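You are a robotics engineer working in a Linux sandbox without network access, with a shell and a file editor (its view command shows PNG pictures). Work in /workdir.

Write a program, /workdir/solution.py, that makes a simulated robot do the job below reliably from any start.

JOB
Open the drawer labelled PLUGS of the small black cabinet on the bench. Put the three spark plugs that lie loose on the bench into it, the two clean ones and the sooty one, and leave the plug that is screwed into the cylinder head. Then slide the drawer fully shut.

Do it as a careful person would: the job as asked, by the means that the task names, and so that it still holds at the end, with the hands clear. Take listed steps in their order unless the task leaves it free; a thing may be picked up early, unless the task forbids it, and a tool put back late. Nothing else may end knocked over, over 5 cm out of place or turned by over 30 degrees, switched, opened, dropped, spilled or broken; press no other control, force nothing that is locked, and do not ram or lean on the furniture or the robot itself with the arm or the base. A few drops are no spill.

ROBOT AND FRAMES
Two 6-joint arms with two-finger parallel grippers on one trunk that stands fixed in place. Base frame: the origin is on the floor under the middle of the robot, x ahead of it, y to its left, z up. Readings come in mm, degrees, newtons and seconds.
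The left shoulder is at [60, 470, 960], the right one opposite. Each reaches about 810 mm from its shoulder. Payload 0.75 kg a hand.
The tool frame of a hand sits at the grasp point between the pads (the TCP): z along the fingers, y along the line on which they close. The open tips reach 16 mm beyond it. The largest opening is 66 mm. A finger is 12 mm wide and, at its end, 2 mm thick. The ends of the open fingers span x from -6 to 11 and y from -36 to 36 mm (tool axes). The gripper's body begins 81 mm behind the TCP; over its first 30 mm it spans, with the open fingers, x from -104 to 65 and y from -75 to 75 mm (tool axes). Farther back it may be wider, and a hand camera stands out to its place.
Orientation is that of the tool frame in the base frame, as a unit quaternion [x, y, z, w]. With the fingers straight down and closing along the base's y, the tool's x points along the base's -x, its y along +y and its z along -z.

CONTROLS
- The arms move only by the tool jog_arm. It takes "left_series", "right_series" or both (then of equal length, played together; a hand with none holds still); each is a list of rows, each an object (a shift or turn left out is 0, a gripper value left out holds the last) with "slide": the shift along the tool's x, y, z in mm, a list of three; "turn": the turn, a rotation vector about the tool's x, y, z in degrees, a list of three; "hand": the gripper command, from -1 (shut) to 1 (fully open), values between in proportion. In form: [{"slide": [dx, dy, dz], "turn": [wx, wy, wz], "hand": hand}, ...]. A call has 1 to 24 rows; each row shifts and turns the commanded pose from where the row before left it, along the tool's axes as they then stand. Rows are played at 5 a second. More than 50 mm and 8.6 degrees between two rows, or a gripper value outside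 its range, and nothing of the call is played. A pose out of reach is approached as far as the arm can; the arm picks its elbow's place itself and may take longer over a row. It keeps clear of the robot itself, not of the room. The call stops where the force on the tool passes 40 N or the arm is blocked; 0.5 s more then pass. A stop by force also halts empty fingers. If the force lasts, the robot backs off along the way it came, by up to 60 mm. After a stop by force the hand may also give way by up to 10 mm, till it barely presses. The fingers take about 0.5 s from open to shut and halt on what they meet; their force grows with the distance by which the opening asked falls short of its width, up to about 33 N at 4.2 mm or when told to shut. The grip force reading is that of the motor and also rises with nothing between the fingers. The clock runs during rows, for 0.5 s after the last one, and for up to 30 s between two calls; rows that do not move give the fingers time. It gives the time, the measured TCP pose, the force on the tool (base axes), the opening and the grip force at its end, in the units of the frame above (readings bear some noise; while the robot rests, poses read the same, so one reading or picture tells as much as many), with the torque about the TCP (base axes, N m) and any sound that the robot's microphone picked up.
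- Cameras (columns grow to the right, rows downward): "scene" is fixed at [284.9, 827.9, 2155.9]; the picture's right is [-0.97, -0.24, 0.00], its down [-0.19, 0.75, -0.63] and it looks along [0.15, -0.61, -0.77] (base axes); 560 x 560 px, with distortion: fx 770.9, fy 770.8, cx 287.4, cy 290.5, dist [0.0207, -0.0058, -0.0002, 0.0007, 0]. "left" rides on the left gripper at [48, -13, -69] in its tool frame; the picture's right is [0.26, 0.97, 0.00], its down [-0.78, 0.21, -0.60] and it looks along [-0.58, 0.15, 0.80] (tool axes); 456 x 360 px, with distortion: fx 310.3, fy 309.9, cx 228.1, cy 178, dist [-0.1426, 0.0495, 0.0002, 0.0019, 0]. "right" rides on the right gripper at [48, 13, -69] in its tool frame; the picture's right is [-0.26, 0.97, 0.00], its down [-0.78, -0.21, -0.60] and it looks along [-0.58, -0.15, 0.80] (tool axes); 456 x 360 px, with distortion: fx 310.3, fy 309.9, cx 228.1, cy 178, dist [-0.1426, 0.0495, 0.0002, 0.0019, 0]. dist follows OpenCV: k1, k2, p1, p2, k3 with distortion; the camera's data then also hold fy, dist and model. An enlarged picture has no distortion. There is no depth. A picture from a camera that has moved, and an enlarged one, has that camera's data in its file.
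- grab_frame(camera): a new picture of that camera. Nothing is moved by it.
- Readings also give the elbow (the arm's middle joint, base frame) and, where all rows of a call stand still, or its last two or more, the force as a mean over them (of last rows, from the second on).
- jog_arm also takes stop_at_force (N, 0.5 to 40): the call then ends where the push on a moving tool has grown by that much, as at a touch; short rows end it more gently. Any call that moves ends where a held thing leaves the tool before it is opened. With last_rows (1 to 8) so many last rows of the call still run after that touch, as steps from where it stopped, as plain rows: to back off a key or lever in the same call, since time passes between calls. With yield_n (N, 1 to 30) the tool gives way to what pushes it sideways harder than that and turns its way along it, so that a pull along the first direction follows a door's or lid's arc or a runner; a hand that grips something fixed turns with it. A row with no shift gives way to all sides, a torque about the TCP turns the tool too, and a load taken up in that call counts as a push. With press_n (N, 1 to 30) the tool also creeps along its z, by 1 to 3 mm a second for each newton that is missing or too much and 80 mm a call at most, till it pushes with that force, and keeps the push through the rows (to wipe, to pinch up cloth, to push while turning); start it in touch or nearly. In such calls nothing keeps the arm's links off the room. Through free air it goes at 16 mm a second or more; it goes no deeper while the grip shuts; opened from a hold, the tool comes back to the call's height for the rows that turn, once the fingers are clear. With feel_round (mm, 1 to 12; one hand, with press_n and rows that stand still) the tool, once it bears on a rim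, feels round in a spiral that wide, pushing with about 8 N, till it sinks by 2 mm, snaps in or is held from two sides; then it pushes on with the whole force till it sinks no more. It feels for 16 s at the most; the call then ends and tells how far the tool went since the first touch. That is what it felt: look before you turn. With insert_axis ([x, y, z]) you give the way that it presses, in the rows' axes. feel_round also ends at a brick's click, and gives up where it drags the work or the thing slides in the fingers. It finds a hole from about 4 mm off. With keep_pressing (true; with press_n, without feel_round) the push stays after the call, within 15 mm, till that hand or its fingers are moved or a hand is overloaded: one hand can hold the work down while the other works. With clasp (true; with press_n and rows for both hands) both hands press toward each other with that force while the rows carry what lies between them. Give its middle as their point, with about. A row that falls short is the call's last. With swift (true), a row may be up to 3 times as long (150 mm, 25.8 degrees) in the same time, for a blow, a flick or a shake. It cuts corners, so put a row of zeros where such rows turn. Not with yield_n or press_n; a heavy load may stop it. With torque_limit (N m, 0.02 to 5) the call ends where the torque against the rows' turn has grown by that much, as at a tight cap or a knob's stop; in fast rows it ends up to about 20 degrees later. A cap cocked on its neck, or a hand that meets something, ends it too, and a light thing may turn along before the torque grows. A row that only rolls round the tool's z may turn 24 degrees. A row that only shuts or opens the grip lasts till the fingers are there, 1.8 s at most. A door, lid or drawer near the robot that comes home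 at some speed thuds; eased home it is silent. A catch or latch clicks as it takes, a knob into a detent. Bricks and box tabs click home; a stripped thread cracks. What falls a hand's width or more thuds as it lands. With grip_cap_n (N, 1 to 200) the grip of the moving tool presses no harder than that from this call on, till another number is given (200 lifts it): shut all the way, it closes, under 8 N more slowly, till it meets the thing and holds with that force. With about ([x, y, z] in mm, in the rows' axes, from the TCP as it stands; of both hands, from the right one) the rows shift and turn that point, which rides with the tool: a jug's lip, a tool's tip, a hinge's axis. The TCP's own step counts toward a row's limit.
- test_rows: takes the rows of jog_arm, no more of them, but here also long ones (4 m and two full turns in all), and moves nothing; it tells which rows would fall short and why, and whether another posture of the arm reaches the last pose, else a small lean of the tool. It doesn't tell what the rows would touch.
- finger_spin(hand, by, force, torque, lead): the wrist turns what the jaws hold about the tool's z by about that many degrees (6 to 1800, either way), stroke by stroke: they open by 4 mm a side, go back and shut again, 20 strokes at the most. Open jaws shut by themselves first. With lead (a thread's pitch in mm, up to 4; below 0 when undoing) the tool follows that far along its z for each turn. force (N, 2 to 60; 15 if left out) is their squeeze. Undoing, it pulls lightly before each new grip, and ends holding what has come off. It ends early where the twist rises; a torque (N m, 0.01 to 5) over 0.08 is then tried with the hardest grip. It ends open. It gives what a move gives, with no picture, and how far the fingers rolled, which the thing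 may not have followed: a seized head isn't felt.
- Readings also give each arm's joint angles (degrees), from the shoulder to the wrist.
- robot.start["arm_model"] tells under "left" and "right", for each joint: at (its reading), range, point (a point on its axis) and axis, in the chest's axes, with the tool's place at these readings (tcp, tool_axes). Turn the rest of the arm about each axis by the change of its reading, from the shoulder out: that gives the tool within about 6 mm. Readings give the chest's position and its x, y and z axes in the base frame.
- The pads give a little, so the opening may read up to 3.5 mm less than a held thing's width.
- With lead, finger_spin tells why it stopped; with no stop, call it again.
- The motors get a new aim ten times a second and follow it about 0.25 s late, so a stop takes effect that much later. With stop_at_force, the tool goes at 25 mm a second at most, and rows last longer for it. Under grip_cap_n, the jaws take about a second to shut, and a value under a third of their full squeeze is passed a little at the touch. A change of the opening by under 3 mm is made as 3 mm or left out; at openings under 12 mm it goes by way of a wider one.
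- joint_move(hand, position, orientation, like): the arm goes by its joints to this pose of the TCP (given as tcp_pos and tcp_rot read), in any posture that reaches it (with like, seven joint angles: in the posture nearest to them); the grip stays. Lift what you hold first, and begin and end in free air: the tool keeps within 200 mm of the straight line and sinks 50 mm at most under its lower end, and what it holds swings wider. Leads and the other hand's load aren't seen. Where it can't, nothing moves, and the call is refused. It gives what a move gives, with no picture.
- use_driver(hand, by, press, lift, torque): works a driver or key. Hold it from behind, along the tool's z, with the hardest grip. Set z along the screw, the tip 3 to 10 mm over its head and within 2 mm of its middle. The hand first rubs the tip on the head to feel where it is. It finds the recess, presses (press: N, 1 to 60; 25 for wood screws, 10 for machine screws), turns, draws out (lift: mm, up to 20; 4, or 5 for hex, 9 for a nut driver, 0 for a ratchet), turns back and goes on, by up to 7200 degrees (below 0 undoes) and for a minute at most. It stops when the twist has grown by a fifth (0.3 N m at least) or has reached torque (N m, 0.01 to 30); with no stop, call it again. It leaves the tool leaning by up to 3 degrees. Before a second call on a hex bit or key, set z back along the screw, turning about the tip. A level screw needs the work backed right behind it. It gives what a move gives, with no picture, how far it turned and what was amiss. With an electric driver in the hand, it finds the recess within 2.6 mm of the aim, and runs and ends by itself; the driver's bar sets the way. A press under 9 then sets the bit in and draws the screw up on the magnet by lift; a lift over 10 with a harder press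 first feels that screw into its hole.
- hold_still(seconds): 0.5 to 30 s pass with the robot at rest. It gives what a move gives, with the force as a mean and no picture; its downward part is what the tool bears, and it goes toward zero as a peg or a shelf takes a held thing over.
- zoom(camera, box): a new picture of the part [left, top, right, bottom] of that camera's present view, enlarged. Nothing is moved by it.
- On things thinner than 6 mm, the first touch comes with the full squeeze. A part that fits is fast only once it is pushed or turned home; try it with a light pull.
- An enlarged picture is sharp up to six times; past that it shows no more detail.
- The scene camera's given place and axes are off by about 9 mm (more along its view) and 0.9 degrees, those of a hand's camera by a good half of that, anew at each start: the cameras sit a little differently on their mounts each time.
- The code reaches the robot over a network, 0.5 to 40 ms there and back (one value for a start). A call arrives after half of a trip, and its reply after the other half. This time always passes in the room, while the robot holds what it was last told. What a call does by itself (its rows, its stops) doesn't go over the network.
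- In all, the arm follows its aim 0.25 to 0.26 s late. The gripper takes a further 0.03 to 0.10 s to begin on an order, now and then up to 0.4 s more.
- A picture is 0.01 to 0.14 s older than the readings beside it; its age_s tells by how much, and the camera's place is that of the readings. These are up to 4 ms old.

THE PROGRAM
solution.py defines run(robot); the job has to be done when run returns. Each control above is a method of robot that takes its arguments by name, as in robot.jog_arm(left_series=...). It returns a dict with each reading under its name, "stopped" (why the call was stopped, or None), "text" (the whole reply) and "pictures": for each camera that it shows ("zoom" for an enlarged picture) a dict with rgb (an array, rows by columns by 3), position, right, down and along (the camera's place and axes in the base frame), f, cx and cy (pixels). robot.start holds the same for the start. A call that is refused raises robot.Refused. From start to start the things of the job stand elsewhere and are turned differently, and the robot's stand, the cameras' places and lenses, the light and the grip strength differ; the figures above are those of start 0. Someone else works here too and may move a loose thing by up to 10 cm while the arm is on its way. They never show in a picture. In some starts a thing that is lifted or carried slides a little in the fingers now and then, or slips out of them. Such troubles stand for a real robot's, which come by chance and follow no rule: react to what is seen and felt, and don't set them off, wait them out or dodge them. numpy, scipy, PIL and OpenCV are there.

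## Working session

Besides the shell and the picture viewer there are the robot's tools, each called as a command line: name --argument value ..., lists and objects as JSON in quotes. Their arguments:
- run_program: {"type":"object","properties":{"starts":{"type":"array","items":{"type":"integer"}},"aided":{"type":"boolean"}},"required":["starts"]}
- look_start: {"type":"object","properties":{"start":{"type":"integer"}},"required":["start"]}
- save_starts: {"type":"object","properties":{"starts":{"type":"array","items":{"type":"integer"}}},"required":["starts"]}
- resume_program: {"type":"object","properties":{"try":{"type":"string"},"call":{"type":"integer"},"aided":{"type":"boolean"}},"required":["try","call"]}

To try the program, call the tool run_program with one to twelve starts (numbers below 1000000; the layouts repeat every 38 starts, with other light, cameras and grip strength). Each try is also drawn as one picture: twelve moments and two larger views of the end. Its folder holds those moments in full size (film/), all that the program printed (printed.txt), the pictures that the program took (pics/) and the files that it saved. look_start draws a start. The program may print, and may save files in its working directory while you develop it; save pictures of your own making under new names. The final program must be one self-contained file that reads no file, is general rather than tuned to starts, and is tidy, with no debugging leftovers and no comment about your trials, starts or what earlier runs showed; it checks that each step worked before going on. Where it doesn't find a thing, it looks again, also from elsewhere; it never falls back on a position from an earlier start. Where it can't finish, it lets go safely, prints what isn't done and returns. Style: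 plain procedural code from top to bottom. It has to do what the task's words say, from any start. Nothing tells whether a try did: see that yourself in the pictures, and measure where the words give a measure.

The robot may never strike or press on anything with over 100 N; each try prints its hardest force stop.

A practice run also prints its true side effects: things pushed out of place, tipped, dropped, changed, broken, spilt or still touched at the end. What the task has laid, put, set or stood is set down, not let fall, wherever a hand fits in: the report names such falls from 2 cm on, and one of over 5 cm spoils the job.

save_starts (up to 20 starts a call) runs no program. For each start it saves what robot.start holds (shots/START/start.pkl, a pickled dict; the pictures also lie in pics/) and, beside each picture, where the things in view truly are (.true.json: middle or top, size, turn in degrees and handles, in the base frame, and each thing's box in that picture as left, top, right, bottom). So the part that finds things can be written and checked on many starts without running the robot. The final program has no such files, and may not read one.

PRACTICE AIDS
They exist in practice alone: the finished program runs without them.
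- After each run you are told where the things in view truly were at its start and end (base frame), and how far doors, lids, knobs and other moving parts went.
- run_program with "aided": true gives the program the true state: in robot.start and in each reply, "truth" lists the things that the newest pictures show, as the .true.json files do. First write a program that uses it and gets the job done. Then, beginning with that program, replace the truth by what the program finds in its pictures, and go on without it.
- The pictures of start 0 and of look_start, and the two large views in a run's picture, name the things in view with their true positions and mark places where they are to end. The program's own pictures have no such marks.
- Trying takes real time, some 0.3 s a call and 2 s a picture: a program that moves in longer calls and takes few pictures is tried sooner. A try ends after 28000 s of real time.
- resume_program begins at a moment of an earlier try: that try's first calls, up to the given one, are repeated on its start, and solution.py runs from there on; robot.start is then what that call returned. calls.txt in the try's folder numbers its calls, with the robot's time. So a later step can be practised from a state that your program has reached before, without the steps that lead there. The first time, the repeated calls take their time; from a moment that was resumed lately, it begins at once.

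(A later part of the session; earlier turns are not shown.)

```bash
cd /workdir; ls; python3 -c "
import pickle,cv2,numpy as np
for g in range(2,10):
    ims=[]
    for s in range(4*g,4*g+4):
        d=pickle.load(open(f'shots/{s}/start.pkl','rb'))
        im=d['pictures']['scene']['rgb'][:,:,::-1].copy()
        cv2.putText(im,str(s),(5,25),0,0.8,(0,255,255),2)
        ims.append(im)
    cv2.imwrite(f'tmp/m{g}.png',np.vstack([np.hstack(ims[:2]),np.hstack(ims[2:])]))
import json,collections
names=collections.defaultdict(list)
for s in range(40):
    for c in ['scene','left','right']:
        d=json.load(open(f'shots/{s}/pics/000_{c}.true.json'))
        for t in d['things']:
            if c=='scene' and 'spark plug' not in t['name']: names[t['name']].append((s,{k:v for k,v in t.items() if k not in('name','box')}))
for n,v in names.items(): print(n,len(v),v[0])
"
```

```text
pics
runs
shots
start0
tmp
plugs drawer 40 (0, {'centre': [645.0, 116.0, 1073.0], 'handles': [[564.0, 116.0, 1067.0]], 'moves': 'slides', 'axis': [-1.0, 0.0, 0.0], 'now': 0.0, 'shut_open': [0.0, 121.0]})
nuts drawer 19 (2, {'centre': [645.0, -296.0, 1073.0], 'handles': [[564.0, -296.0, 1067.0]], 'moves': 'slides', 'axis': [-1.0, 0.0, 0.0], 'now': 0.0, 'shut_open': [0.0, 121.0]})
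needles drawer 17 (2, {'centre': [645.0, -295.0, 1009.0], 'handles': [[564.0, -295.0, 1003.0]], 'moves': 'slides', 'axis': [-1.0, 0.0, 0.0], 'now': 0.0, 'shut_open': [0.0, 121.0]})
gaskets drawer 12 (2, {'centre': [645.0, -295.0, 945.0], 'handles': [[564.0, -295.0, 939.0]], 'moves': 'slides', 'axis': [-1.0, 0.0, 0.0], 'now': 0.0, 'shut_open': [0.0, 121.0]})
screwdriver 9 (2, {'centre': [690.0, 426.0, 931.0], 'size': [207.0, 28.0, 28.0], 'yaw': -90.0, 'tilt': 3, 'foot_top_z': [913.0, 950.0]})
additive bottle cap 9 (3, {'centre': [740.0, -480.0, 1129.0], 'size': [37.0, 37.0, 18.0], 'yaw': -90.0, 'tilt': 0, 'foot_top_z': [1120.0, 1138.0]})
fuses drawer 3 (5, {'centre': [645.0, -290.0, 1073.0], 'handles': [[564.0, -290.0, 1067.0]], 'moves': 'slides', 'axis': [-1.0, 0.0, 0.0], 'now': 0.0, 'shut_open': [0.0, 121.0]})
clips drawer 2 (5, {'centre': [645.0, -289.0, 1009.0], 'handles': [[564.0, -289.0, 1003.0]], 'moves': 'slides', 'axis': [-1.0, 0.0, 0.0], 'now': 0.0, 'shut_open': [0.0, 121.0]})
black parts cabinet 1 (5, {'centre': [665.0, -290.0, 1020.0], 'size': [330.0, 170.0, 200.0], 'yaw': -90.0, 'tilt': 0, 'foot_top_z': [920.0, 1120.0]})
floats drawer 1 (5, {'centre': [645.0, -289.0, 945.0], 'handles': [[564.0, -289.0, 939.0]], 'moves': 'slides', 'axis': [-1.0, 0.0, 0.0], 'now': 0.0, 'shut_open': [0.0, 121.0]})
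washer 1 (5, {'centre': [670.0, -279.0, 999.0], 'size': [32.0, 32.0, 3.0], 'yaw': -87.0, 'tilt': 0, 'foot_top_z': [998.0, 1001.0]})
bench drawers drawer7 1 (13, {'top': [656.0, 116.0, 1062.0], 'size': [93.0, 139.0], 'yaw': -90.0})
nut 7 (23, {'centre': [687.0, -315.0, 1067.0], 'size': [22.0, 19.0, 10.0], 'yaw': -86.0, 'tilt': 0, 'foot_top_z': [1062.0, 1072.0]})
```

View /workdir/tmp/m3.png

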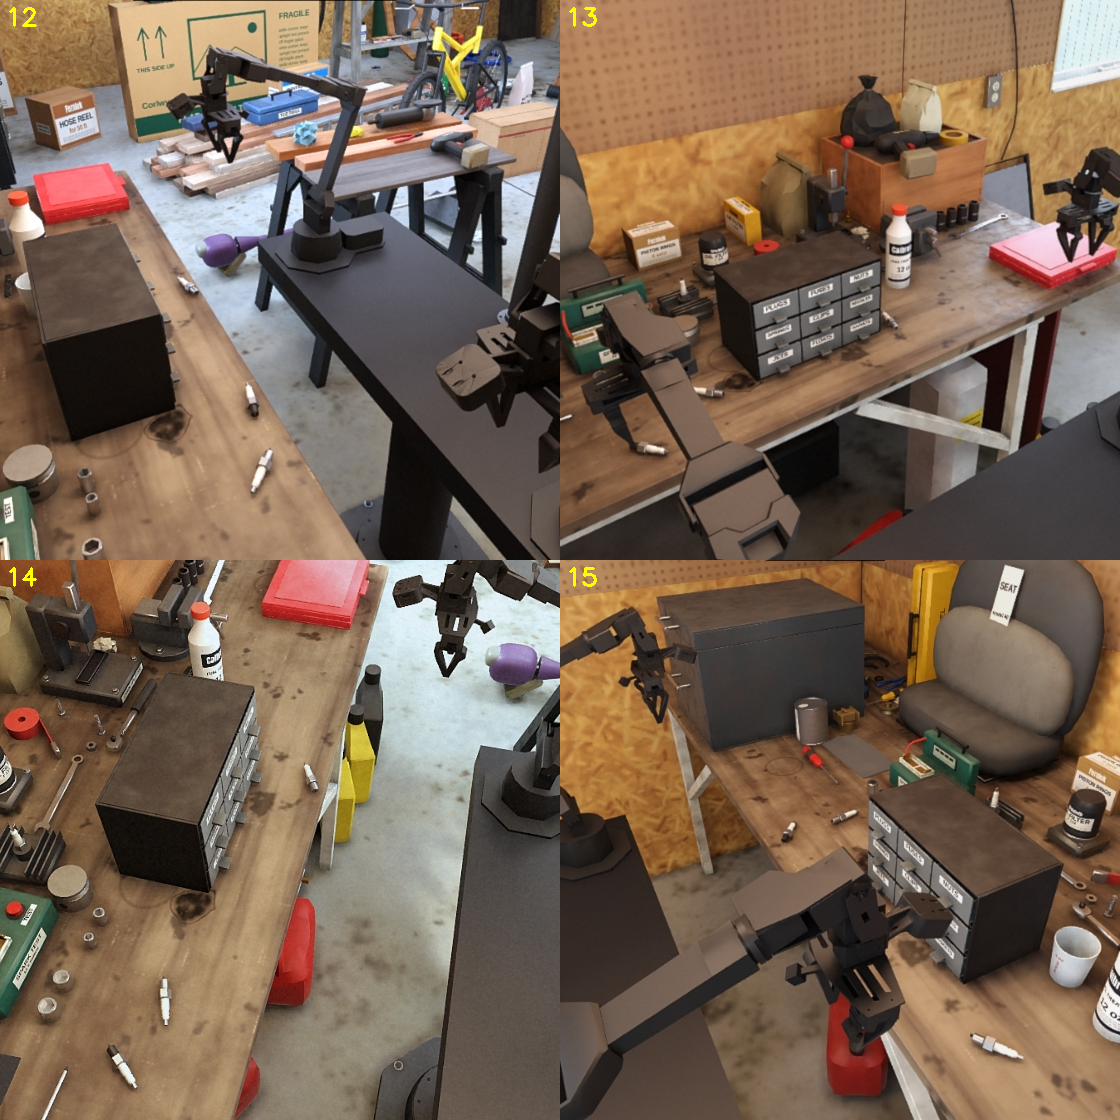

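```bash
mkdir -p /workdir/dev && cd /workdir/dev && cat > base0.py <<'EOF'
import pickle, time
import numpy as np
import cv2
from scipy.spatial.transform import Rotation as Rot

LOG = []
def rec(tag, r):
    LOG.append((tag, r))
    return r
def dump():
    pickle.dump(LOG, open('log.pkl', 'wb'))

def pose(r, hand):
    return np.array(r[hand + '_tcp_pos'], float), Rot.from_quat(r[hand + '_tcp_rot']).as_matrix()

def frame(z, y):
    z = np.array(z, float); z /= np.linalg.norm(z)
    y = np.array(y, float); y -= z * (y @ z); y /= np.linalg.norm(y)
    return np.column_stack([np.cross(y, z), y, z])

def rows_to(p0, R0, p1, R1, step=40., ang=7., hand=None):
    rv = Rot.from_matrix(R0.T @ R1).as_rotvec()
    n = int(max(1, np.ceil(np.linalg.norm(p1 - p0) / step), np.ceil(np.degrees(np.linalg.norm(rv)) / ang)))
    rows = []
    R = R0
    for i in range(n):
        row = {'slide': (R.T @ (p1 - p0) / n).tolist(), 'turn': np.degrees(rv / n).tolist()}
        if hand is not None: row['hand'] = hand
        rows.append(row)
        R = R @ Rot.from_rotvec(rv / n).as_matrix()
    return rows

def show(tag, r, hand):
    p, R = pose(r, hand)
    print(tag, 't', r['t'], 'p', p, 'z', R[:, 2].round(3), 'y', R[:, 1].round(3), 'F', r[hand + '_ft_force'], 'w', r[hand + '_grip_width'], 'q', r[hand + '_joint angles'], 'stop', r['stopped'])
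EOF
cat > e1.py <<'EOF'
def run(robot):
    r = rec('start', robot.start)
    print(r.keys())
    print(r['truth'])
    p, R = pose(r, 'left')
    # does a call start from the command or from the reading?
    for i in range(3):
        r = rec('still', robot.jog_arm(left_series=[{'slide': [0, 0, 0]}]))
        show('still', r, 'left')
    print(r.keys()); print(r['text']); print({k: v['rgb'].shape for k, v in r['pictures'].items()})
    p1, R1 = np.array([400., 200, 1130]), frame([1, -0.3, -1.2], [0, 1, 0])
    rows = rows_to(p, R, p1, R1)
    print(robot.test_rows(left_series=rows))
    r = rec('look1', robot.jog_arm(left_series=rows)); show('look1', r, 'left')
    for i in range(3):
        r = rec('still', robot.hold_still(seconds=0.5))
        show('still', r, 'left')
    g = rec('grab', robot.grab_frame(camera='left')); print(g.keys(), g['text'])
    p, R = p1, R1
    p1, R1 = np.array([480., 116, 1080]), frame([1, 0, -0.8], [0, 1, 0])
    r = rec('look2', robot.jog_arm(left_series=rows_to(p, R, p1, R1))); show('look2', r, 'left')
    g = rec('grab', robot.grab_frame(camera='left'))
    g = rec('zoom', robot.zoom(camera='left', box=[0, 0, 456, 360])); print(g.keys(), g['text'], {k: (v if k != 'rgb' else v.shape) for k, v in g['pictures']['zoom'].items()})
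    g = rec('zoom', robot.zoom(camera='left', box=[120, 100, 340, 320])); print({k: (v if k != 'rgb' else v.shape) for k, v in g['pictures']['zoom'].items()})
    g = rec('zoom', robot.zoom(camera='scene', box=[200, 280, 300, 400])); print({k: (v if k != 'rgb' else v.shape) for k, v in g['pictures']['zoom'].items()})
    g = rec('zoom', robot.zoom(camera='scene', box=[170, 380, 300, 480])); print({k: (v if k != 'rgb' else v.shape) for k, v in g['pictures']['zoom'].items()})
    p, R = p1, R1
    p1, R1 = np.array([480., 116, 1067]), frame([1, 0, 0], [0, 0, -1])
    rows = rows_to(p, R, p1, R1)
    print(robot.test_rows(left_series=rows)['text'])
    r = rec('look3', robot.jog_arm(left_series=rows)); show('look3', r, 'left')
    g = rec('grab', robot.grab_frame(camera='left'))
    print(g['truth'])
    dump()
EOF
cat base0.py e1.py > ../solution.py
```

```text
(no output)
```

run_program --starts '[0]' --aided true

```text
start 0: the program ran to its end; ended at 12 s after 18 calls; force stops 0; side effects: none; picture: runs/004_start0/film.png
truly, at the start (base frame, mm): plugs drawer middle [645.0, 116.0, 1073.0], slid to 0.0 (shut 0.0, open 121.0); spark plug middle [533.0, -145.0, 930.0], turned 71.0 degrees; sooty spark plug middle [641.0, 248.0, 930.0], turned -90.0 degrees; spark plug middle [492.0, 224.0, 930.0], turned 136.0 degrees
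truly, at the end (base frame, mm): plugs drawer middle [645.0, 116.0, 1073.0], slid to 0.0 (shut 0.0, open 121.0); spark plug middle [533.0, -145.0, 930.0], turned 71.0 degrees; sooty spark plug middle [641.0, 248.0, 930.0], turned -90.0 degrees; spark plug middle [492.0, 224.0, 930.0], turned 136.0 degrees; springs drawer middle [645.0, 117.0, 1009.0], slid to 0.0 (shut 0.0, open 121.0); fuses drawer middle [645.0, 10.0, 1073.0], slid to 0.0 (shut 0.0, open 121.0); jets drawer middle [645.0, 117.0, 945.0], slid to 0.0 (shut 0.0, open 121.0); clips drawer middle [645.0, 11.0, 1009.0], slid to 0.0 (shut 0.0, open 121.0); black parts cabinet middle [665.0, 10.0, 1020.0], turned -90.0 degrees; floats drawer middle [645.0, 11.0, 945.0], slid to 0.0 (shut 0.0, open 121.0); nuts drawer middle [645.0, -96.0, 1073.0], slid to 0.0 (shut 0.0, open 121.0); needles drawer middle [645.0, -95.0, 1009.0], slid to 0.0 (shut 0.0, open 121.0); gaskets drawer middle [645.0, -95.0, 945.0], slid to 0.0 (shut 0.0, open 121.0); socket middle [740.0, 275.0, 937.0], turned -87.0 degrees; socket middle [738.0, 322.0, 936.0], turned -90.0 degrees; piston middle [809.0, 239.0, 946.0], turned -92.0 degrees
truly, parts that move: plugs drawer slides from 0 (shut) to 121 (open) mm: 0 at the start, 0 to 0 on the way, 0 at the end; springs drawer slides from 0 (shut) to 121 (open) mm: 0 at the start, 0 to 0 on the way, 0 at the end; jets drawer slides from 0 (shut) to 121 (open) mm: 0 at the start, 0 to 0 on the way, 0 at the end; fuses drawer slides from 0 (shut) to 121 (open) mm: 0 at the start, 0 to 0 on the way, 0 at the end; clips drawer slides from 0 (shut) to 121 (open) mm: 0 at the start, 0 to 0 on the way, 0 at the end; floats drawer slides from 0 (shut) to 121 (open) mm: 0 at the start, 0 to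 0 on the way, 0 at the end; nuts drawer slides from 0 (shut) to 121 (open) mm: 0 at the start, 0 to 0 on the way, 0 at the end; needles drawer slides from 0 (shut) to 121 (open) mm: 0 at the start, 0 to 0 on the way, 0 at the end
des', 'axis': [-1.0, 0.0, 0.0], 'now': 0.0, 'shut_open': [0.0, 121.0]}, {'name': 'spark plug', 'centre': [533.0, -145.0, 930.0], 'size': [77.0, 22.0, 19.0], 'yaw': 71.0, 'tilt': 0, 'foot_top_z': [920.0, 939.0]}, {'name': 'sooty spark plug', 'centre': [641.0, 248.0, 930.0], 'size': [77.0, 22.0, 19.0], 'yaw': -90.0, 'tilt': 0, 'foot_top_z': [920.0, 939.0]}, {'name': 'spark plug', 'centre': [492.0, 224.0, 930.0], 'size': [77.0, 22.0, 19.0], 'yaw': 136.0, 'tilt': 0, 'foot_top_z': [920.0, 939.0]}, {'name': 'springs drawer', 'centre': [645.0, 117.0, 1009.0], 'handles': [[564.0, 117.0, 1003.0]], 'moves': 'slides', 'axis': [-1.0, 0.0, 0.0], 'now': 0.0, 'shut_open': [0.0, 121.0]}, {'name': 'fuses drawer', 'centre': [645.0, 10.0, 1073.0], 'handles': [[564.0, 10.0, 1067.0]], 'moves': 'slides', 'axis': [-1.0, 0.0, 0.0], 'now': 0.0, 'shut_open': [0.0, 121.0]}, {'name': 'jets drawer', 'centre': [645.0, 117.0, 945.0], 'handles': [[564.0, 117.0, 939.0]], 'moves': 'slides', 'axis': [-1.0, 0.0, 0.0], 'now': 0.0, 'shut_open': [0.0, 121.0]}, {'name': 'clips drawer', 'centre': [645.0, 11.0, 1009.0], 'handles': [[564.0, 11.0, 1003.0]], 'moves': 'slides', 'axis': [-1.0, 0.0, 0.0], 'now': 0.0, 'shut_open': [0.0, 121.0]}, {'name': 'black parts cabinet', 'centre': [665.0, 10.0, 1020.0], 'size': [330.0, 170.0, 200.0], 'yaw': -90.0, 'tilt': 0, 'foot_top_z': [920.0, 1120.0]}, {'name': 'floats drawer', 'centre': [645.0, 11.0, 945.0], 'handles': [[564.0, 11.0, 939.0]], 'moves': 'slides', 'axis': [-1.0, 0.0, 0.0], 'now': 0.0, 'shut_open': [0.0, 121.0]}, {'name': 'nuts drawer',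 'centre': [645.0, -96.0, 1073.0], 'handles': [[564.0, -96.0, 1067.0]], 'moves': 'slides', 'axis': [-1.0, 0.0, 0.0], 'now': 0.0, 'shut_open': [0.0, 121.0]}, {'name': 'needles drawer', 'centre': [645.0, -95.0, 1009.0], 'handles': [[564.0, -95.0, 1003.0]], 'moves': 'slides', 'axis': [-1.0, 0.0, 0.0], 'now': 0.0, 'shut_open': [0.0, 121.0]}, {'name': 'gaskets drawer', 'centre': [645.0, -95.0, 945.0], 'handles': [[564.0, -95.0, 939.0]], 'moves': 'slides', 'axis': [-1.0, 0.0, 0.0], 'now': 0.0, 'shut_open': [0.0, 121.0]}, {'name': 'socket', 'centre': [740.0, 275.0, 937.0], 'size': [20.0, 20.0, 33.0], 'yaw': -87.0, 'tilt': 0, 'foot_top_z': [920.0, 953.0]}, {'name': 'socket', 'centre': [738.0, 322.0, 936.0], 'size': [16.0, 16.0, 32.0], 'yaw': -90.0, 'tilt': 0, 'foot_top_z': [920.0, 952.0]}, {'name': 'piston', 'centre': [809.0, 239.0, 946.0], 'size': [61.0, 61.0, 52.0], 'yaw': -92.0, 'tilt': 0, 'foot_top_z': [920.0, 972.0]}]
```

```bash
cd /workdir; ls -R runs/004_start0 | head -80; cut -c1-600 runs/004_start0/printed.txt; cat runs/004_start0/calls.txt | cut -c1-200
```

```text
runs/004_start0:
calls.txt
film
film.png
log.pkl
pics
printed.txt
solution.py

runs/004_start0/film:
00_0s.png
01_0s.png
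02_6s.png
03_6s.png
04_6s.png
05_6s.png
06_12s.png
07_12s.png
08_12s.png
09_12s.png
10_12s.png
11_12s.png

runs/004_start0/pics:
000_left.json
000_left.png
000_right.json
000_right.png
000_scene.json
000_scene.png
010_left.json
010_left.png
012_left.json
012_left.png
013_zoom.json
013_zoom.png
014_zoom.json
014_zoom.png
015_zoom.json
015_zoom.png
016_zoom.json
016_zoom.png
020_left.json
020_left.png
dict_keys(['stopped', 'text', 't', 'left_tcp_pos', 'left_tcp_rot', 'left_ft_force', 'left_ft_torque', 'left_grip_width', 'left_gripper_force', 'left_joint angles', 'left_elbow', 'right_tcp_pos', 'right_tcp_rot', 'right_ft_force', 'right_ft_torque', 'right_grip_width', 'right_gripper_force', 'right_joint angles', 'right_elbow', 'chest position', 'chest axes', 'truth', 'pictures', 'arm_model'])
[{'name': 'plugs drawer', 'centre': [645.0, 116.0, 1073.0], 'handles': [[564.0, 116.0, 1067.0]], 'moves': 'slides', 'axis': [-1.0, 0.0, 0.0], 'now': 0.0, 'shut_open': [0.0, 121.0]}, {'name': 'spark plug', 'centre': [533.0, -145.0, 930.0], 'size': [77.0, 22.0, 19.0], 'yaw': 71.0, 'tilt': 0, 'foot_top_z': [920.0, 939.0]}, {'name': 'sooty spark plug', 'centre': [641.0, 248.0, 930.0], 'size': [77.0, 22.0, 19.0], 'yaw': -90.0, 'tilt': 0, 'foot_top_z': [920.0, 939.0]}, {'name': 'spark plug', 'centre': [492.0, 224.0, 930.0], 'size': [77.0, 22.0, 19.0], 'yaw': 136.0, 'tilt': 0, 'foot_top_z': [920.0, 9
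still t 0.8 p [ 300.1  470.1 1158.1] z [-0.006 -0.002 -1.   ] y [ 0.002  1.    -0.002] F [-0.2, 1.8, -1.5] w 66.0 q [-0.1, -19.3, 0.0, 90.8, 0.1, 108.9, -0.2] stop None
still t 1.5 p [ 300.1  470.1 1158.1] z [-0.006 -0.002 -1.   ] y [ 0.002  1.    -0.002] F [-0.3, 1.4, -2.7] w 66.0 q [-0.1, -19.3, 0.0, 90.8, 0.1, 108.9, -0.2] stop None
still t 2.2 p [ 300.1  470.1 1158.1] z [-0.006 -0.002 -1.   ] y [ 0.002  1.    -0.002] F [-0.9, 0.9, -2.2] w 66.0 q [-0.1, -19.3, 0.0, 90.8, 0.1, 108.9, -0.2] stop None
dict_keys(['stopped', 'text', 't', 'left_tcp_pos', 'left_tcp_rot', 'left_ft_force', 'left_mean force', 'left_ft_torque', 'left_grip_width', 'left_gripper_force', 'left_joint angles', 'left_elbow', 'right_tcp_pos', 'right_tcp_rot', 'right_ft_force', 'right_mean force', 'right_ft_torque', 'right_grip_width', 'right_gripper_force', 'right_joint angles', 'right_elbow', "left joints allow a turn about the tool's z of", 'chest position', 'chest axes', 'truth', 'pictures'])
t: 2.2
left_tcp_pos: [300.1, 470.1, 1158.1]
left_tcp_rot: [0.001, 1.0, -0.001, -0.003]
left_ft_force: [-0.9, 0.9, -2.2]
left_mean force: [-0.84, 1.17, -1.76]
left_ft_torque: [-0.09, -0.23, -0.03]
left_grip_width: 66.0
left_gripper_force: 0.2
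left_joint angles: [-0.1, -19.3, 0.0, 90.8, 0.1, 108.9, -0.2]
left_elbow: [17.1, 469.9, 1263.0]
right_tcp_pos: [300.4, -470.4, 1158.7]
right_tcp_rot: [0.002, 1.0, -0.001, -0.003]
right_ft_force: [-0.7, 1.7, -1.2]
right_mean force: [-0.79, 1.33, -1.96]
right_ft_torque: [-0.09, -0.28, -0.08]
right_grip_width: 66.0
right_gripper_force: 0.1
right_joint angles: [-0.1, -19.3, 0.0, 90.7, -0.1, 109.0, 0.2]
right_elbow: [16.9, -470.0, 1262.9]
left joints allow a turn about the tool's z of: [170.0, -170.0]
chest position: [0.0, -0.1, 960.1]
chest axes: [[1.0, 0.0, 0.0], [0.0, 1.0, 0.0], [0.0, 0.0, 1.0]]
{}
{'stopped': None, 'text': 'every row is in reach', 'every row is in reach': '', 'truth': [{'name': 'plugs drawer', 'centre': [645.0, 116.0, 1073.0], 'handles': [[564.0, 116.0, 1067.0]], 'moves': 'slides', 'axis': [-1.0, 0.0, 0.0], 'now': 0.0, 'shut_open': [0.0, 121.0]}, {'name': 'spark plug', 'centre': [533.0, -145.0, 930.0], 'size': [77.0, 22.0, 19.0], 'yaw': 71.0, 'tilt': 0, 'foot_top_z': [920.0, 939.0]}, {'name': 'sooty spark plug', 'centre': [641.0, 248.0, 930.0], 'size': [77.0, 22.0, 19.0], 'yaw': -90.0, 'tilt': 0, 'foot_top_z': [920.0, 939.0]}, {'name': 'spark plug', 'centre': [492.0, 22
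look1 t 4.5 p [ 398.1  203.9 1129.7] z [ 0.625 -0.18  -0.76 ] y [ 0.12   0.984 -0.135] F [-3.5, 5.2, -0.6] w 66.0 q [47.1, -8.6, 0.0, 95.6, -23.0, 58.9, 48.8] stop None
still t 5.5 p [ 399.2  202.8 1130.4] z [ 0.63  -0.187 -0.753] y [ 0.122  0.982 -0.142] F [0.3, 0.1, 5.1] w 66.0 q [47.2, -8.6, 0.0, 95.6, -23.2, 58.3, 49.1] stop None
still t 6.6 p [ 399.1  202.7 1130.2] z [ 0.63  -0.187 -0.753] y [ 0.122  0.982 -0.142] F [-0.5, 1.0, 3.6] w 66.0 q [47.2, -8.6, 0.0, 95.7, -23.2, 58.3, 49.1] stop None
still t 7.6 p [ 399.1  202.7 1130. ] z [ 0.63  -0.188 -0.753] y [ 0.123  0.982 -0.142] F [-1.2, 1.5, 3.5] w 66.0 q [47.2, -8.6, 0.0, 95.7, -23.2, 58.3, 49.1] stop None
dict_keys(['stopped', 'text', 'taken', 'truth', 'pictures']) taken
look2 t 9.0 p [ 477.5  119.6 1075.6] z [ 0.774  0.003 -0.634] y [0.003 1.    0.008] F [-10.5, 16.1, -5.9] w 66.0 q [53.1, 16.0, 0.0, 79.7, -46.6, 58.5, 68.7] stop None
dict_keys(['stopped', 'text', '0.90 times; it has an f, cx and cy of its own', 'truth', 'pictures']) 0.90 times; it has an f, cx and cy of its own {'position': array([ 394.3,  106.8, 1082.6]), 'right': array([-0.159 ,  0.9685, -0.1917]), 'down': array([0.0279, 0.1985, 0.9797]), 'along': array([ 0.9869,  0.1505, -0.0586]), 'f': 278.7, 'cx': 229.5, 'cy': 177.8, 'age_s': 0.026, 'rgb': (360, 456, 3)}
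{'position': array([ 394.5,  106.6, 1082.5]), 'right': array([-0.159 ,  0.9686, -0.1915]), 'down': array([0.0273, 0.1982, 0.9798]), 'along': array([ 0.9869,  0.1506, -0.058 ]), 'f': 486.3, 'cx': 225.4, 'cy': 125.8, 'age_s': 0.019, 'rgb': (360, 456, 3)}
{'position': array([ 284.9,  827.9, 2155.9]), 'right': array([-0.9705, -0.241 ,  0.    ]), 'down': array([-0.1868,  0.7521, -0.632 ]), 'along': array([ 0.1523, -0.6134, -0.7749]), 'f': 3596.3, 'cx': 454.3, 'cy': 49.0, 'age_s': 0.052, 'rgb': (560, 560, 3)}
{'position': array([ 284.9,  827.9, 2155.9]), 'right': array([-0.9705, -0.241 ,  0.    ]), 'down': array([-0.1868,  0.7521, -0.632 ]), 'along': array([ 0.1523, -0.6134, -0.7749]), 'f': 3321.1, 'cx': 505.6, 'cy': -320.7, 'age_s': 0.035, 'rgb': (560, 560, 3)}
left hand would fall short: row 10, 11, 12, 13, 14 (row 10: joint 6 at its end (1 is at the shoulder); short by 2.0 mm and 3.0 degrees; another posture of the arm reaches the last pose)
look3 t 11.8 p [ 482.3  115.5 1070.2] z [ 0.971 -0.116 -0.207] y [-0.128  0.48  -0.868] F [5.3, -5.0, 4.1] w 66.0 q [55.4, 13.9, 0.0, 100.8, -96.3, 47.6, 175.1] stop None
[{'name': 'plugs drawer', 'centre': [645.0, 116.0, 1073.0], 'handles': [[564.0, 116.0, 1067.0]], 'moves': 'slides', 'axis': [-1.0, 0.0, 0.0], 'now': 0.0, 'shut_open': [0.0, 121.0]}, {'name': 'spark plug', 'centre': [533.0, -145.0, 930.0], 'size': [77.0, 22.0, 19.0], 'yaw': 71.0, 'tilt': 0, 'foot_top_z': [920.0, 939.0]}, {'name': 'sooty spark plug', 'centre': [641.0, 248.0, 930.0], 'size': [77.0, 22.0, 19.0], 'yaw': -90.0, 'tilt': 0, 'foot_top_z': [920.0, 939.0]}, {'name': 'spark plug', 'centre': [492.0, 224.0, 930.0], 'size': [77.0, 22.0, 19.0], 'yaw': 136.0, 'tilt': 0, 'foot_top_z': [920.0, 9
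1 0.8 s jog_arm
2 1.5 s jog_arm
3 2.2 s jog_arm
4 2.3 s test_rows
5 4.5 s jog_arm
6 5.5 s hold_still
7 6.6 s hold_still
8 7.6 s hold_still
9 7.7 s grab_frame
10 9.0 s jog_arm
11 9.0 s grab_frame
12 9.1 s zoom
13 9.1 s zoom
14 9.2 s zoom
15 9.2 s zoom
16 9.3 s test_rows
17 11.8 s jog_arm
18 11.8 s grab_frame
```

View /workdir/runs/004_start0/film.png

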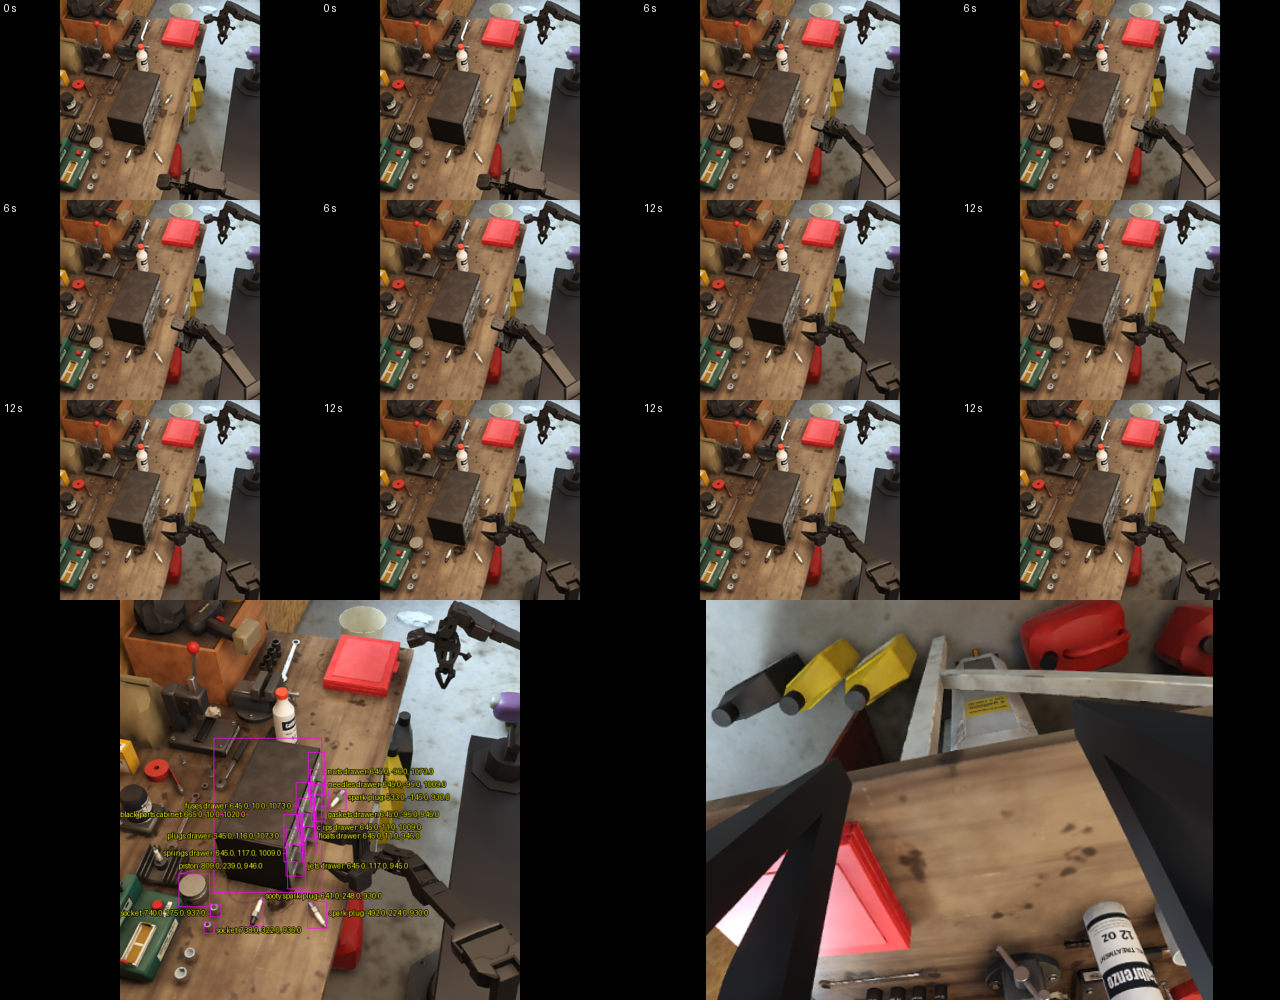

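```bash
cd /workdir; python3 -c "
import cv2,numpy as np
d='runs/004_start0/pics/'
a=[cv2.imread(d+n+'.png') for n in ['010_left','012_left','014_zoom','020_left']]
cv2.imwrite('tmp/a.png',cv2.resize(np.vstack([np.hstack(a[:2]),np.hstack(a[2:])]),None,fx=1.3,fy=1.3,interpolation=cv2.INTER_CUBIC))
a=[cv2.imread(d+n+'.png') for n in ['015_zoom','016_zoom']]
cv2.imwrite('tmp/b.png',np.hstack(a))
"
```

```text
(no output)
```

View /workdir/tmp/a.png

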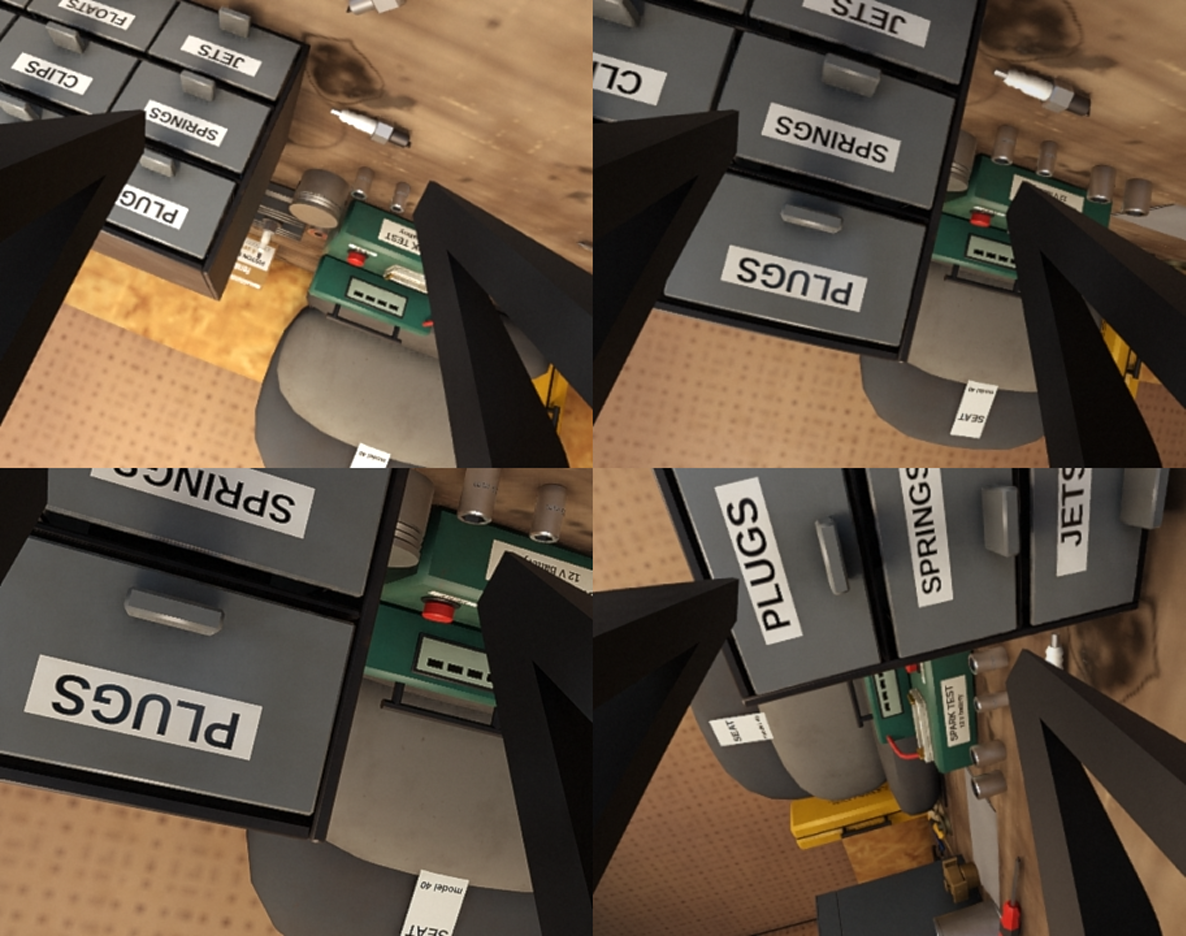

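View /workdir/tmp/b.png

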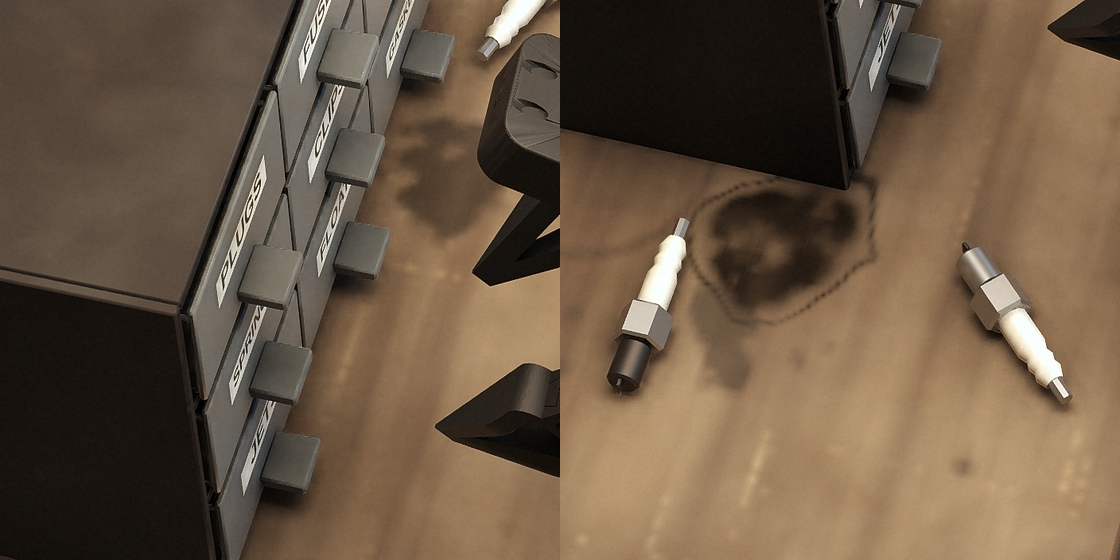

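```bash
cd /workdir/dev && cat > kin.py <<'EOF'
import pickle, time
import numpy as np
import cv2
from scipy.spatial.transform import Rotation as Rot

LOG = []
def rec(tag, r):
    LOG.append((tag, {k: v for k, v in r.items() if k != 'text'}))
    return r
def dump():
    pickle.dump(LOG, open('log.pkl', 'wb'))

SH = {'left': np.array([60., 470, 960]), 'right': np.array([60., -470, 960])}
SIGN = {'left': np.array([-1, 1, 1, -1, 1, -1.]), 'right': np.ones(6)}
UP, FORE, TOOL = np.array([59.55, 0, 300]), 300., 199.8
LO = np.radians([-175, -104, 2, -175, -105, -175]); HI = np.radians([175, 70, 178, 175, 126, 175])
T0 = np.array([[0, 0, 1.], [0, 1, 0], [-1, 0, 0]])
CAMP = {'left': np.array([48., -13, -69]), 'right': np.array([48., 13, -69])}
def rx(a): return Rot.from_rotvec([a, 0, 0]).as_matrix()
def ry(a): return Rot.from_rotvec([0, a, 0]).as_matrix()
def rz(a): return Rot.from_rotvec([0, 0, a]).as_matrix()
def joints(r, hand):
    return np.radians(np.array(r[hand + '_joint angles'])[[0, 1, 3, 4, 5, 6]]) * SIGN[hand]
def fk(hand, q):
    A = rz(q[0]) @ ry(q[1]); B = A @ ry(q[2] - np.pi / 2)
    R = B @ rx(q[3]) @ ry(q[4]) @ rx(q[5]) @ T0
    return SH[hand] + A @ UP + B[:, 0] * FORE + R[:, 2] * TOOL, R
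def ik(hand, p, R):
    w = p - R[:, 2] * TOOL - SH[hand]
    L = np.linalg.norm(UP); d = np.linalg.norm(w)
    if d > 595: return None
    a1 = np.arctan2(w[1], w[0]); el = np.arctan2(w[2], np.hypot(w[0], w[1]))
    up = el + np.arccos((L * L + d * d - FORE ** 2) / (2 * L * d))
    fo = el - np.arccos((FORE ** 2 + d * d - L * L) / (2 * FORE * d))
    a2 = np.arctan2(UP[2], UP[0]) - up
    a3 = -fo - a2 + np.pi / 2
    M = (rz(a1) @ ry(-fo)).T @ R @ T0.T
    q = np.array([a1, a2, a3, np.arctan2(M[1, 0], -M[2, 0]), np.arccos(np.clip(M[0, 0], -1, 1)), np.arctan2(M[0, 1], M[0, 2])])
    if (q < LO + .08).any() or (q > HI - .08).any() or q[4] < .3: return None
    return q
def pose(r, hand):
    return np.array(r[hand + '_tcp_pos'], float), Rot.from_quat(r[hand + '_tcp_rot']).as_matrix()
def frame(z, y):
    z = np.array(z, float); z /= np.linalg.norm(z)
    y = np.array(y, float); y -= z * (y @ z); y /= np.linalg.norm(y)
    return np.column_stack([np.cross(y, z), y, z])
def rows_between(poses):
    return [{'slide': (R0.T @ (p1 - p0)).tolist(), 'turn': np.degrees(Rot.from_matrix(R0.T @ R1).as_rotvec()).tolist()}
            for (p0, R0), (p1, R1) in zip(poses[:-1], poses[1:])]
def joint_path(hand, q0, q1):
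    n = 1
    while True:
        P = [fk(hand, q0 + (q1 - q0) * t) for t in np.linspace(0, 1, n + 1)]
        rows = rows_between(P)
        if all(np.linalg.norm(r['slide']) < 40 and np.linalg.norm(r['turn']) < 8 for r in rows): return P, rows
        n += 1
def play(robot, hand, rows, **kw):
    for i in range(0, len(rows), 24):
        r = robot.jog_arm(**{hand + '_series': rows[i:i + 24]}, **kw)
        if r['stopped']: print('STOP', r['stopped']); break
    return r
STILL = {'slide': [0, 0, 0]}
EOF
cat > e2.py <<'EOF'
HULL = np.array([[x, y, z] for x in (-104, 65) for y in (-75, 75) for z in (-81, -160)] + [[0, 36, 16], [0, -36, 16], [48, 0, -55]])
def run(robot):
    r = rec('start', robot.start)
    h = np.array([t for t in r['truth'] if t['name'] == 'plugs drawer'][0]['handles'][0])
    cen = np.array([h[0] + 14, h[1] - 106, 1025])
    rng = np.random.default_rng(int(abs(r['pictures']['scene']['position'][0])))
    def free(p, R):
        X = p + HULL @ R.T
        return ((X[:, 0] < h[0] - 35) | (X[:, 2] > 1150)).all() and (X[:, 2] > 975).all()
    for hand in ('left', 'right'):
        cam = r['pictures'][hand] if 'pictures' in r and hand in r['pictures'] else robot.start['pictures'][hand]
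        p, R = pose(robot.start, hand)
        al = R.T @ cam['along']
        q = q0 = joints(robot.start, hand)
        n = 0
        for it in range(200000):
            if n >= 22: break
            p = np.array([rng.uniform(300, 540), cen[1] + rng.uniform(-300, 300), rng.uniform(990, 1200)])
            R = frame([rng.uniform(0, 1.5), rng.uniform(-1, 1), rng.uniform(-1, 0.1)], rng.normal(size=3))
            if not free(p, R): continue
            c = p + R @ CAMP[hand]
            v = cen - c; d = np.linalg.norm(v); v /= d
            look = R @ (al + np.array([0.12, 0, 0.1])); look /= np.linalg.norm(look)
            if v @ look < 0.975 or v[0] < 0.55 or not 170 < d < 380: continue
            q1 = ik(hand, p, R)
            if q1 is None: continue
            P, rows = joint_path(hand, q, q1)
            if not all(free(*x) for x in P): continue
            rr = play(robot, hand, rows + [STILL] * 3); q = q1
            g = robot.grab_frame(camera=hand)
            rr['pictures'] = g['pictures']; rr['target'] = (p, R); rr['hand'] = hand
            rec('view', rr); n += 1
            pm, Rm = pose(rr, hand)
            print(hand[0], n, (pm - p).round(1), np.degrees(Rot.from_matrix(Rm @ R.T).as_rotvec()).round(1))
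        P, rows = joint_path(hand, q, np.array([q[0], q0[1], q0[2], q[3], q[4], q[5]])); play(robot, hand, rows)
        P, rows = joint_path(hand, np.array([q[0], q0[1], q0[2], q[3], q[4], q[5]]), q0); rr = play(robot, hand, rows + [STILL] * 3)
        print('home', pose(rr, hand)[0])
    dump()
EOF
cat kin.py e2.py > ../solution.py; python3 -c "
from kin import *
d=pickle.load(open('../runs/004_start0/log.pkl','rb'))
for t,r in d:
    if 'left_tcp_pos' in r:
        for h in ('left',):
            p,R=pose(r,h); q=joints(r,h); p2,R2=fk(h,q); q2=ik(h,p,R)
            print((p-p2).round(1), np.degrees(Rot.from_matrix(R@R2.T).magnitude()).round(2), None if q2 is None else np.degrees(q2-q).round(1))
"
```

```text
[-0.1  0.  -0.2] 0.06 [ 0.  -0.1  0.1 -0.  -0.1 -0. ]
[-0.1  0.  -0.1] 0.06 [ 0.  -0.1  0.1 -0.  -0.1 -0. ]
[-0.1  0.  -0.1] 0.06 [ 0.  -0.1  0.1 -0.  -0.1 -0. ]
[-0.1  0.  -0.1] 0.06 [ 0.  -0.1  0.1 -0.  -0.1 -0. ]
[-0.1 -0.3  0.3] 0.06 [-0.1  0.  -0.1  0.   0.1 -0.1]
[ 0.2  0.3 -0.3] 0.16 [ 0.1 -0.   0.1 -0.  -0.1 -0.1]
[0.3 0.1 0.2] 0.21 [ 0.  -0.   0.   0.  -0.1 -0.2]
[0.3 0.1 0. ] 0.14 [ 0.1 -0.   0.1 -0.  -0.2 -0. ]
[-0.1 -0.3  0.3] 0.1 [-0.1  0.  -0.   0.1  0.  -0.1]
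[-0.3 -0.2  0.2] 0.06 None
```

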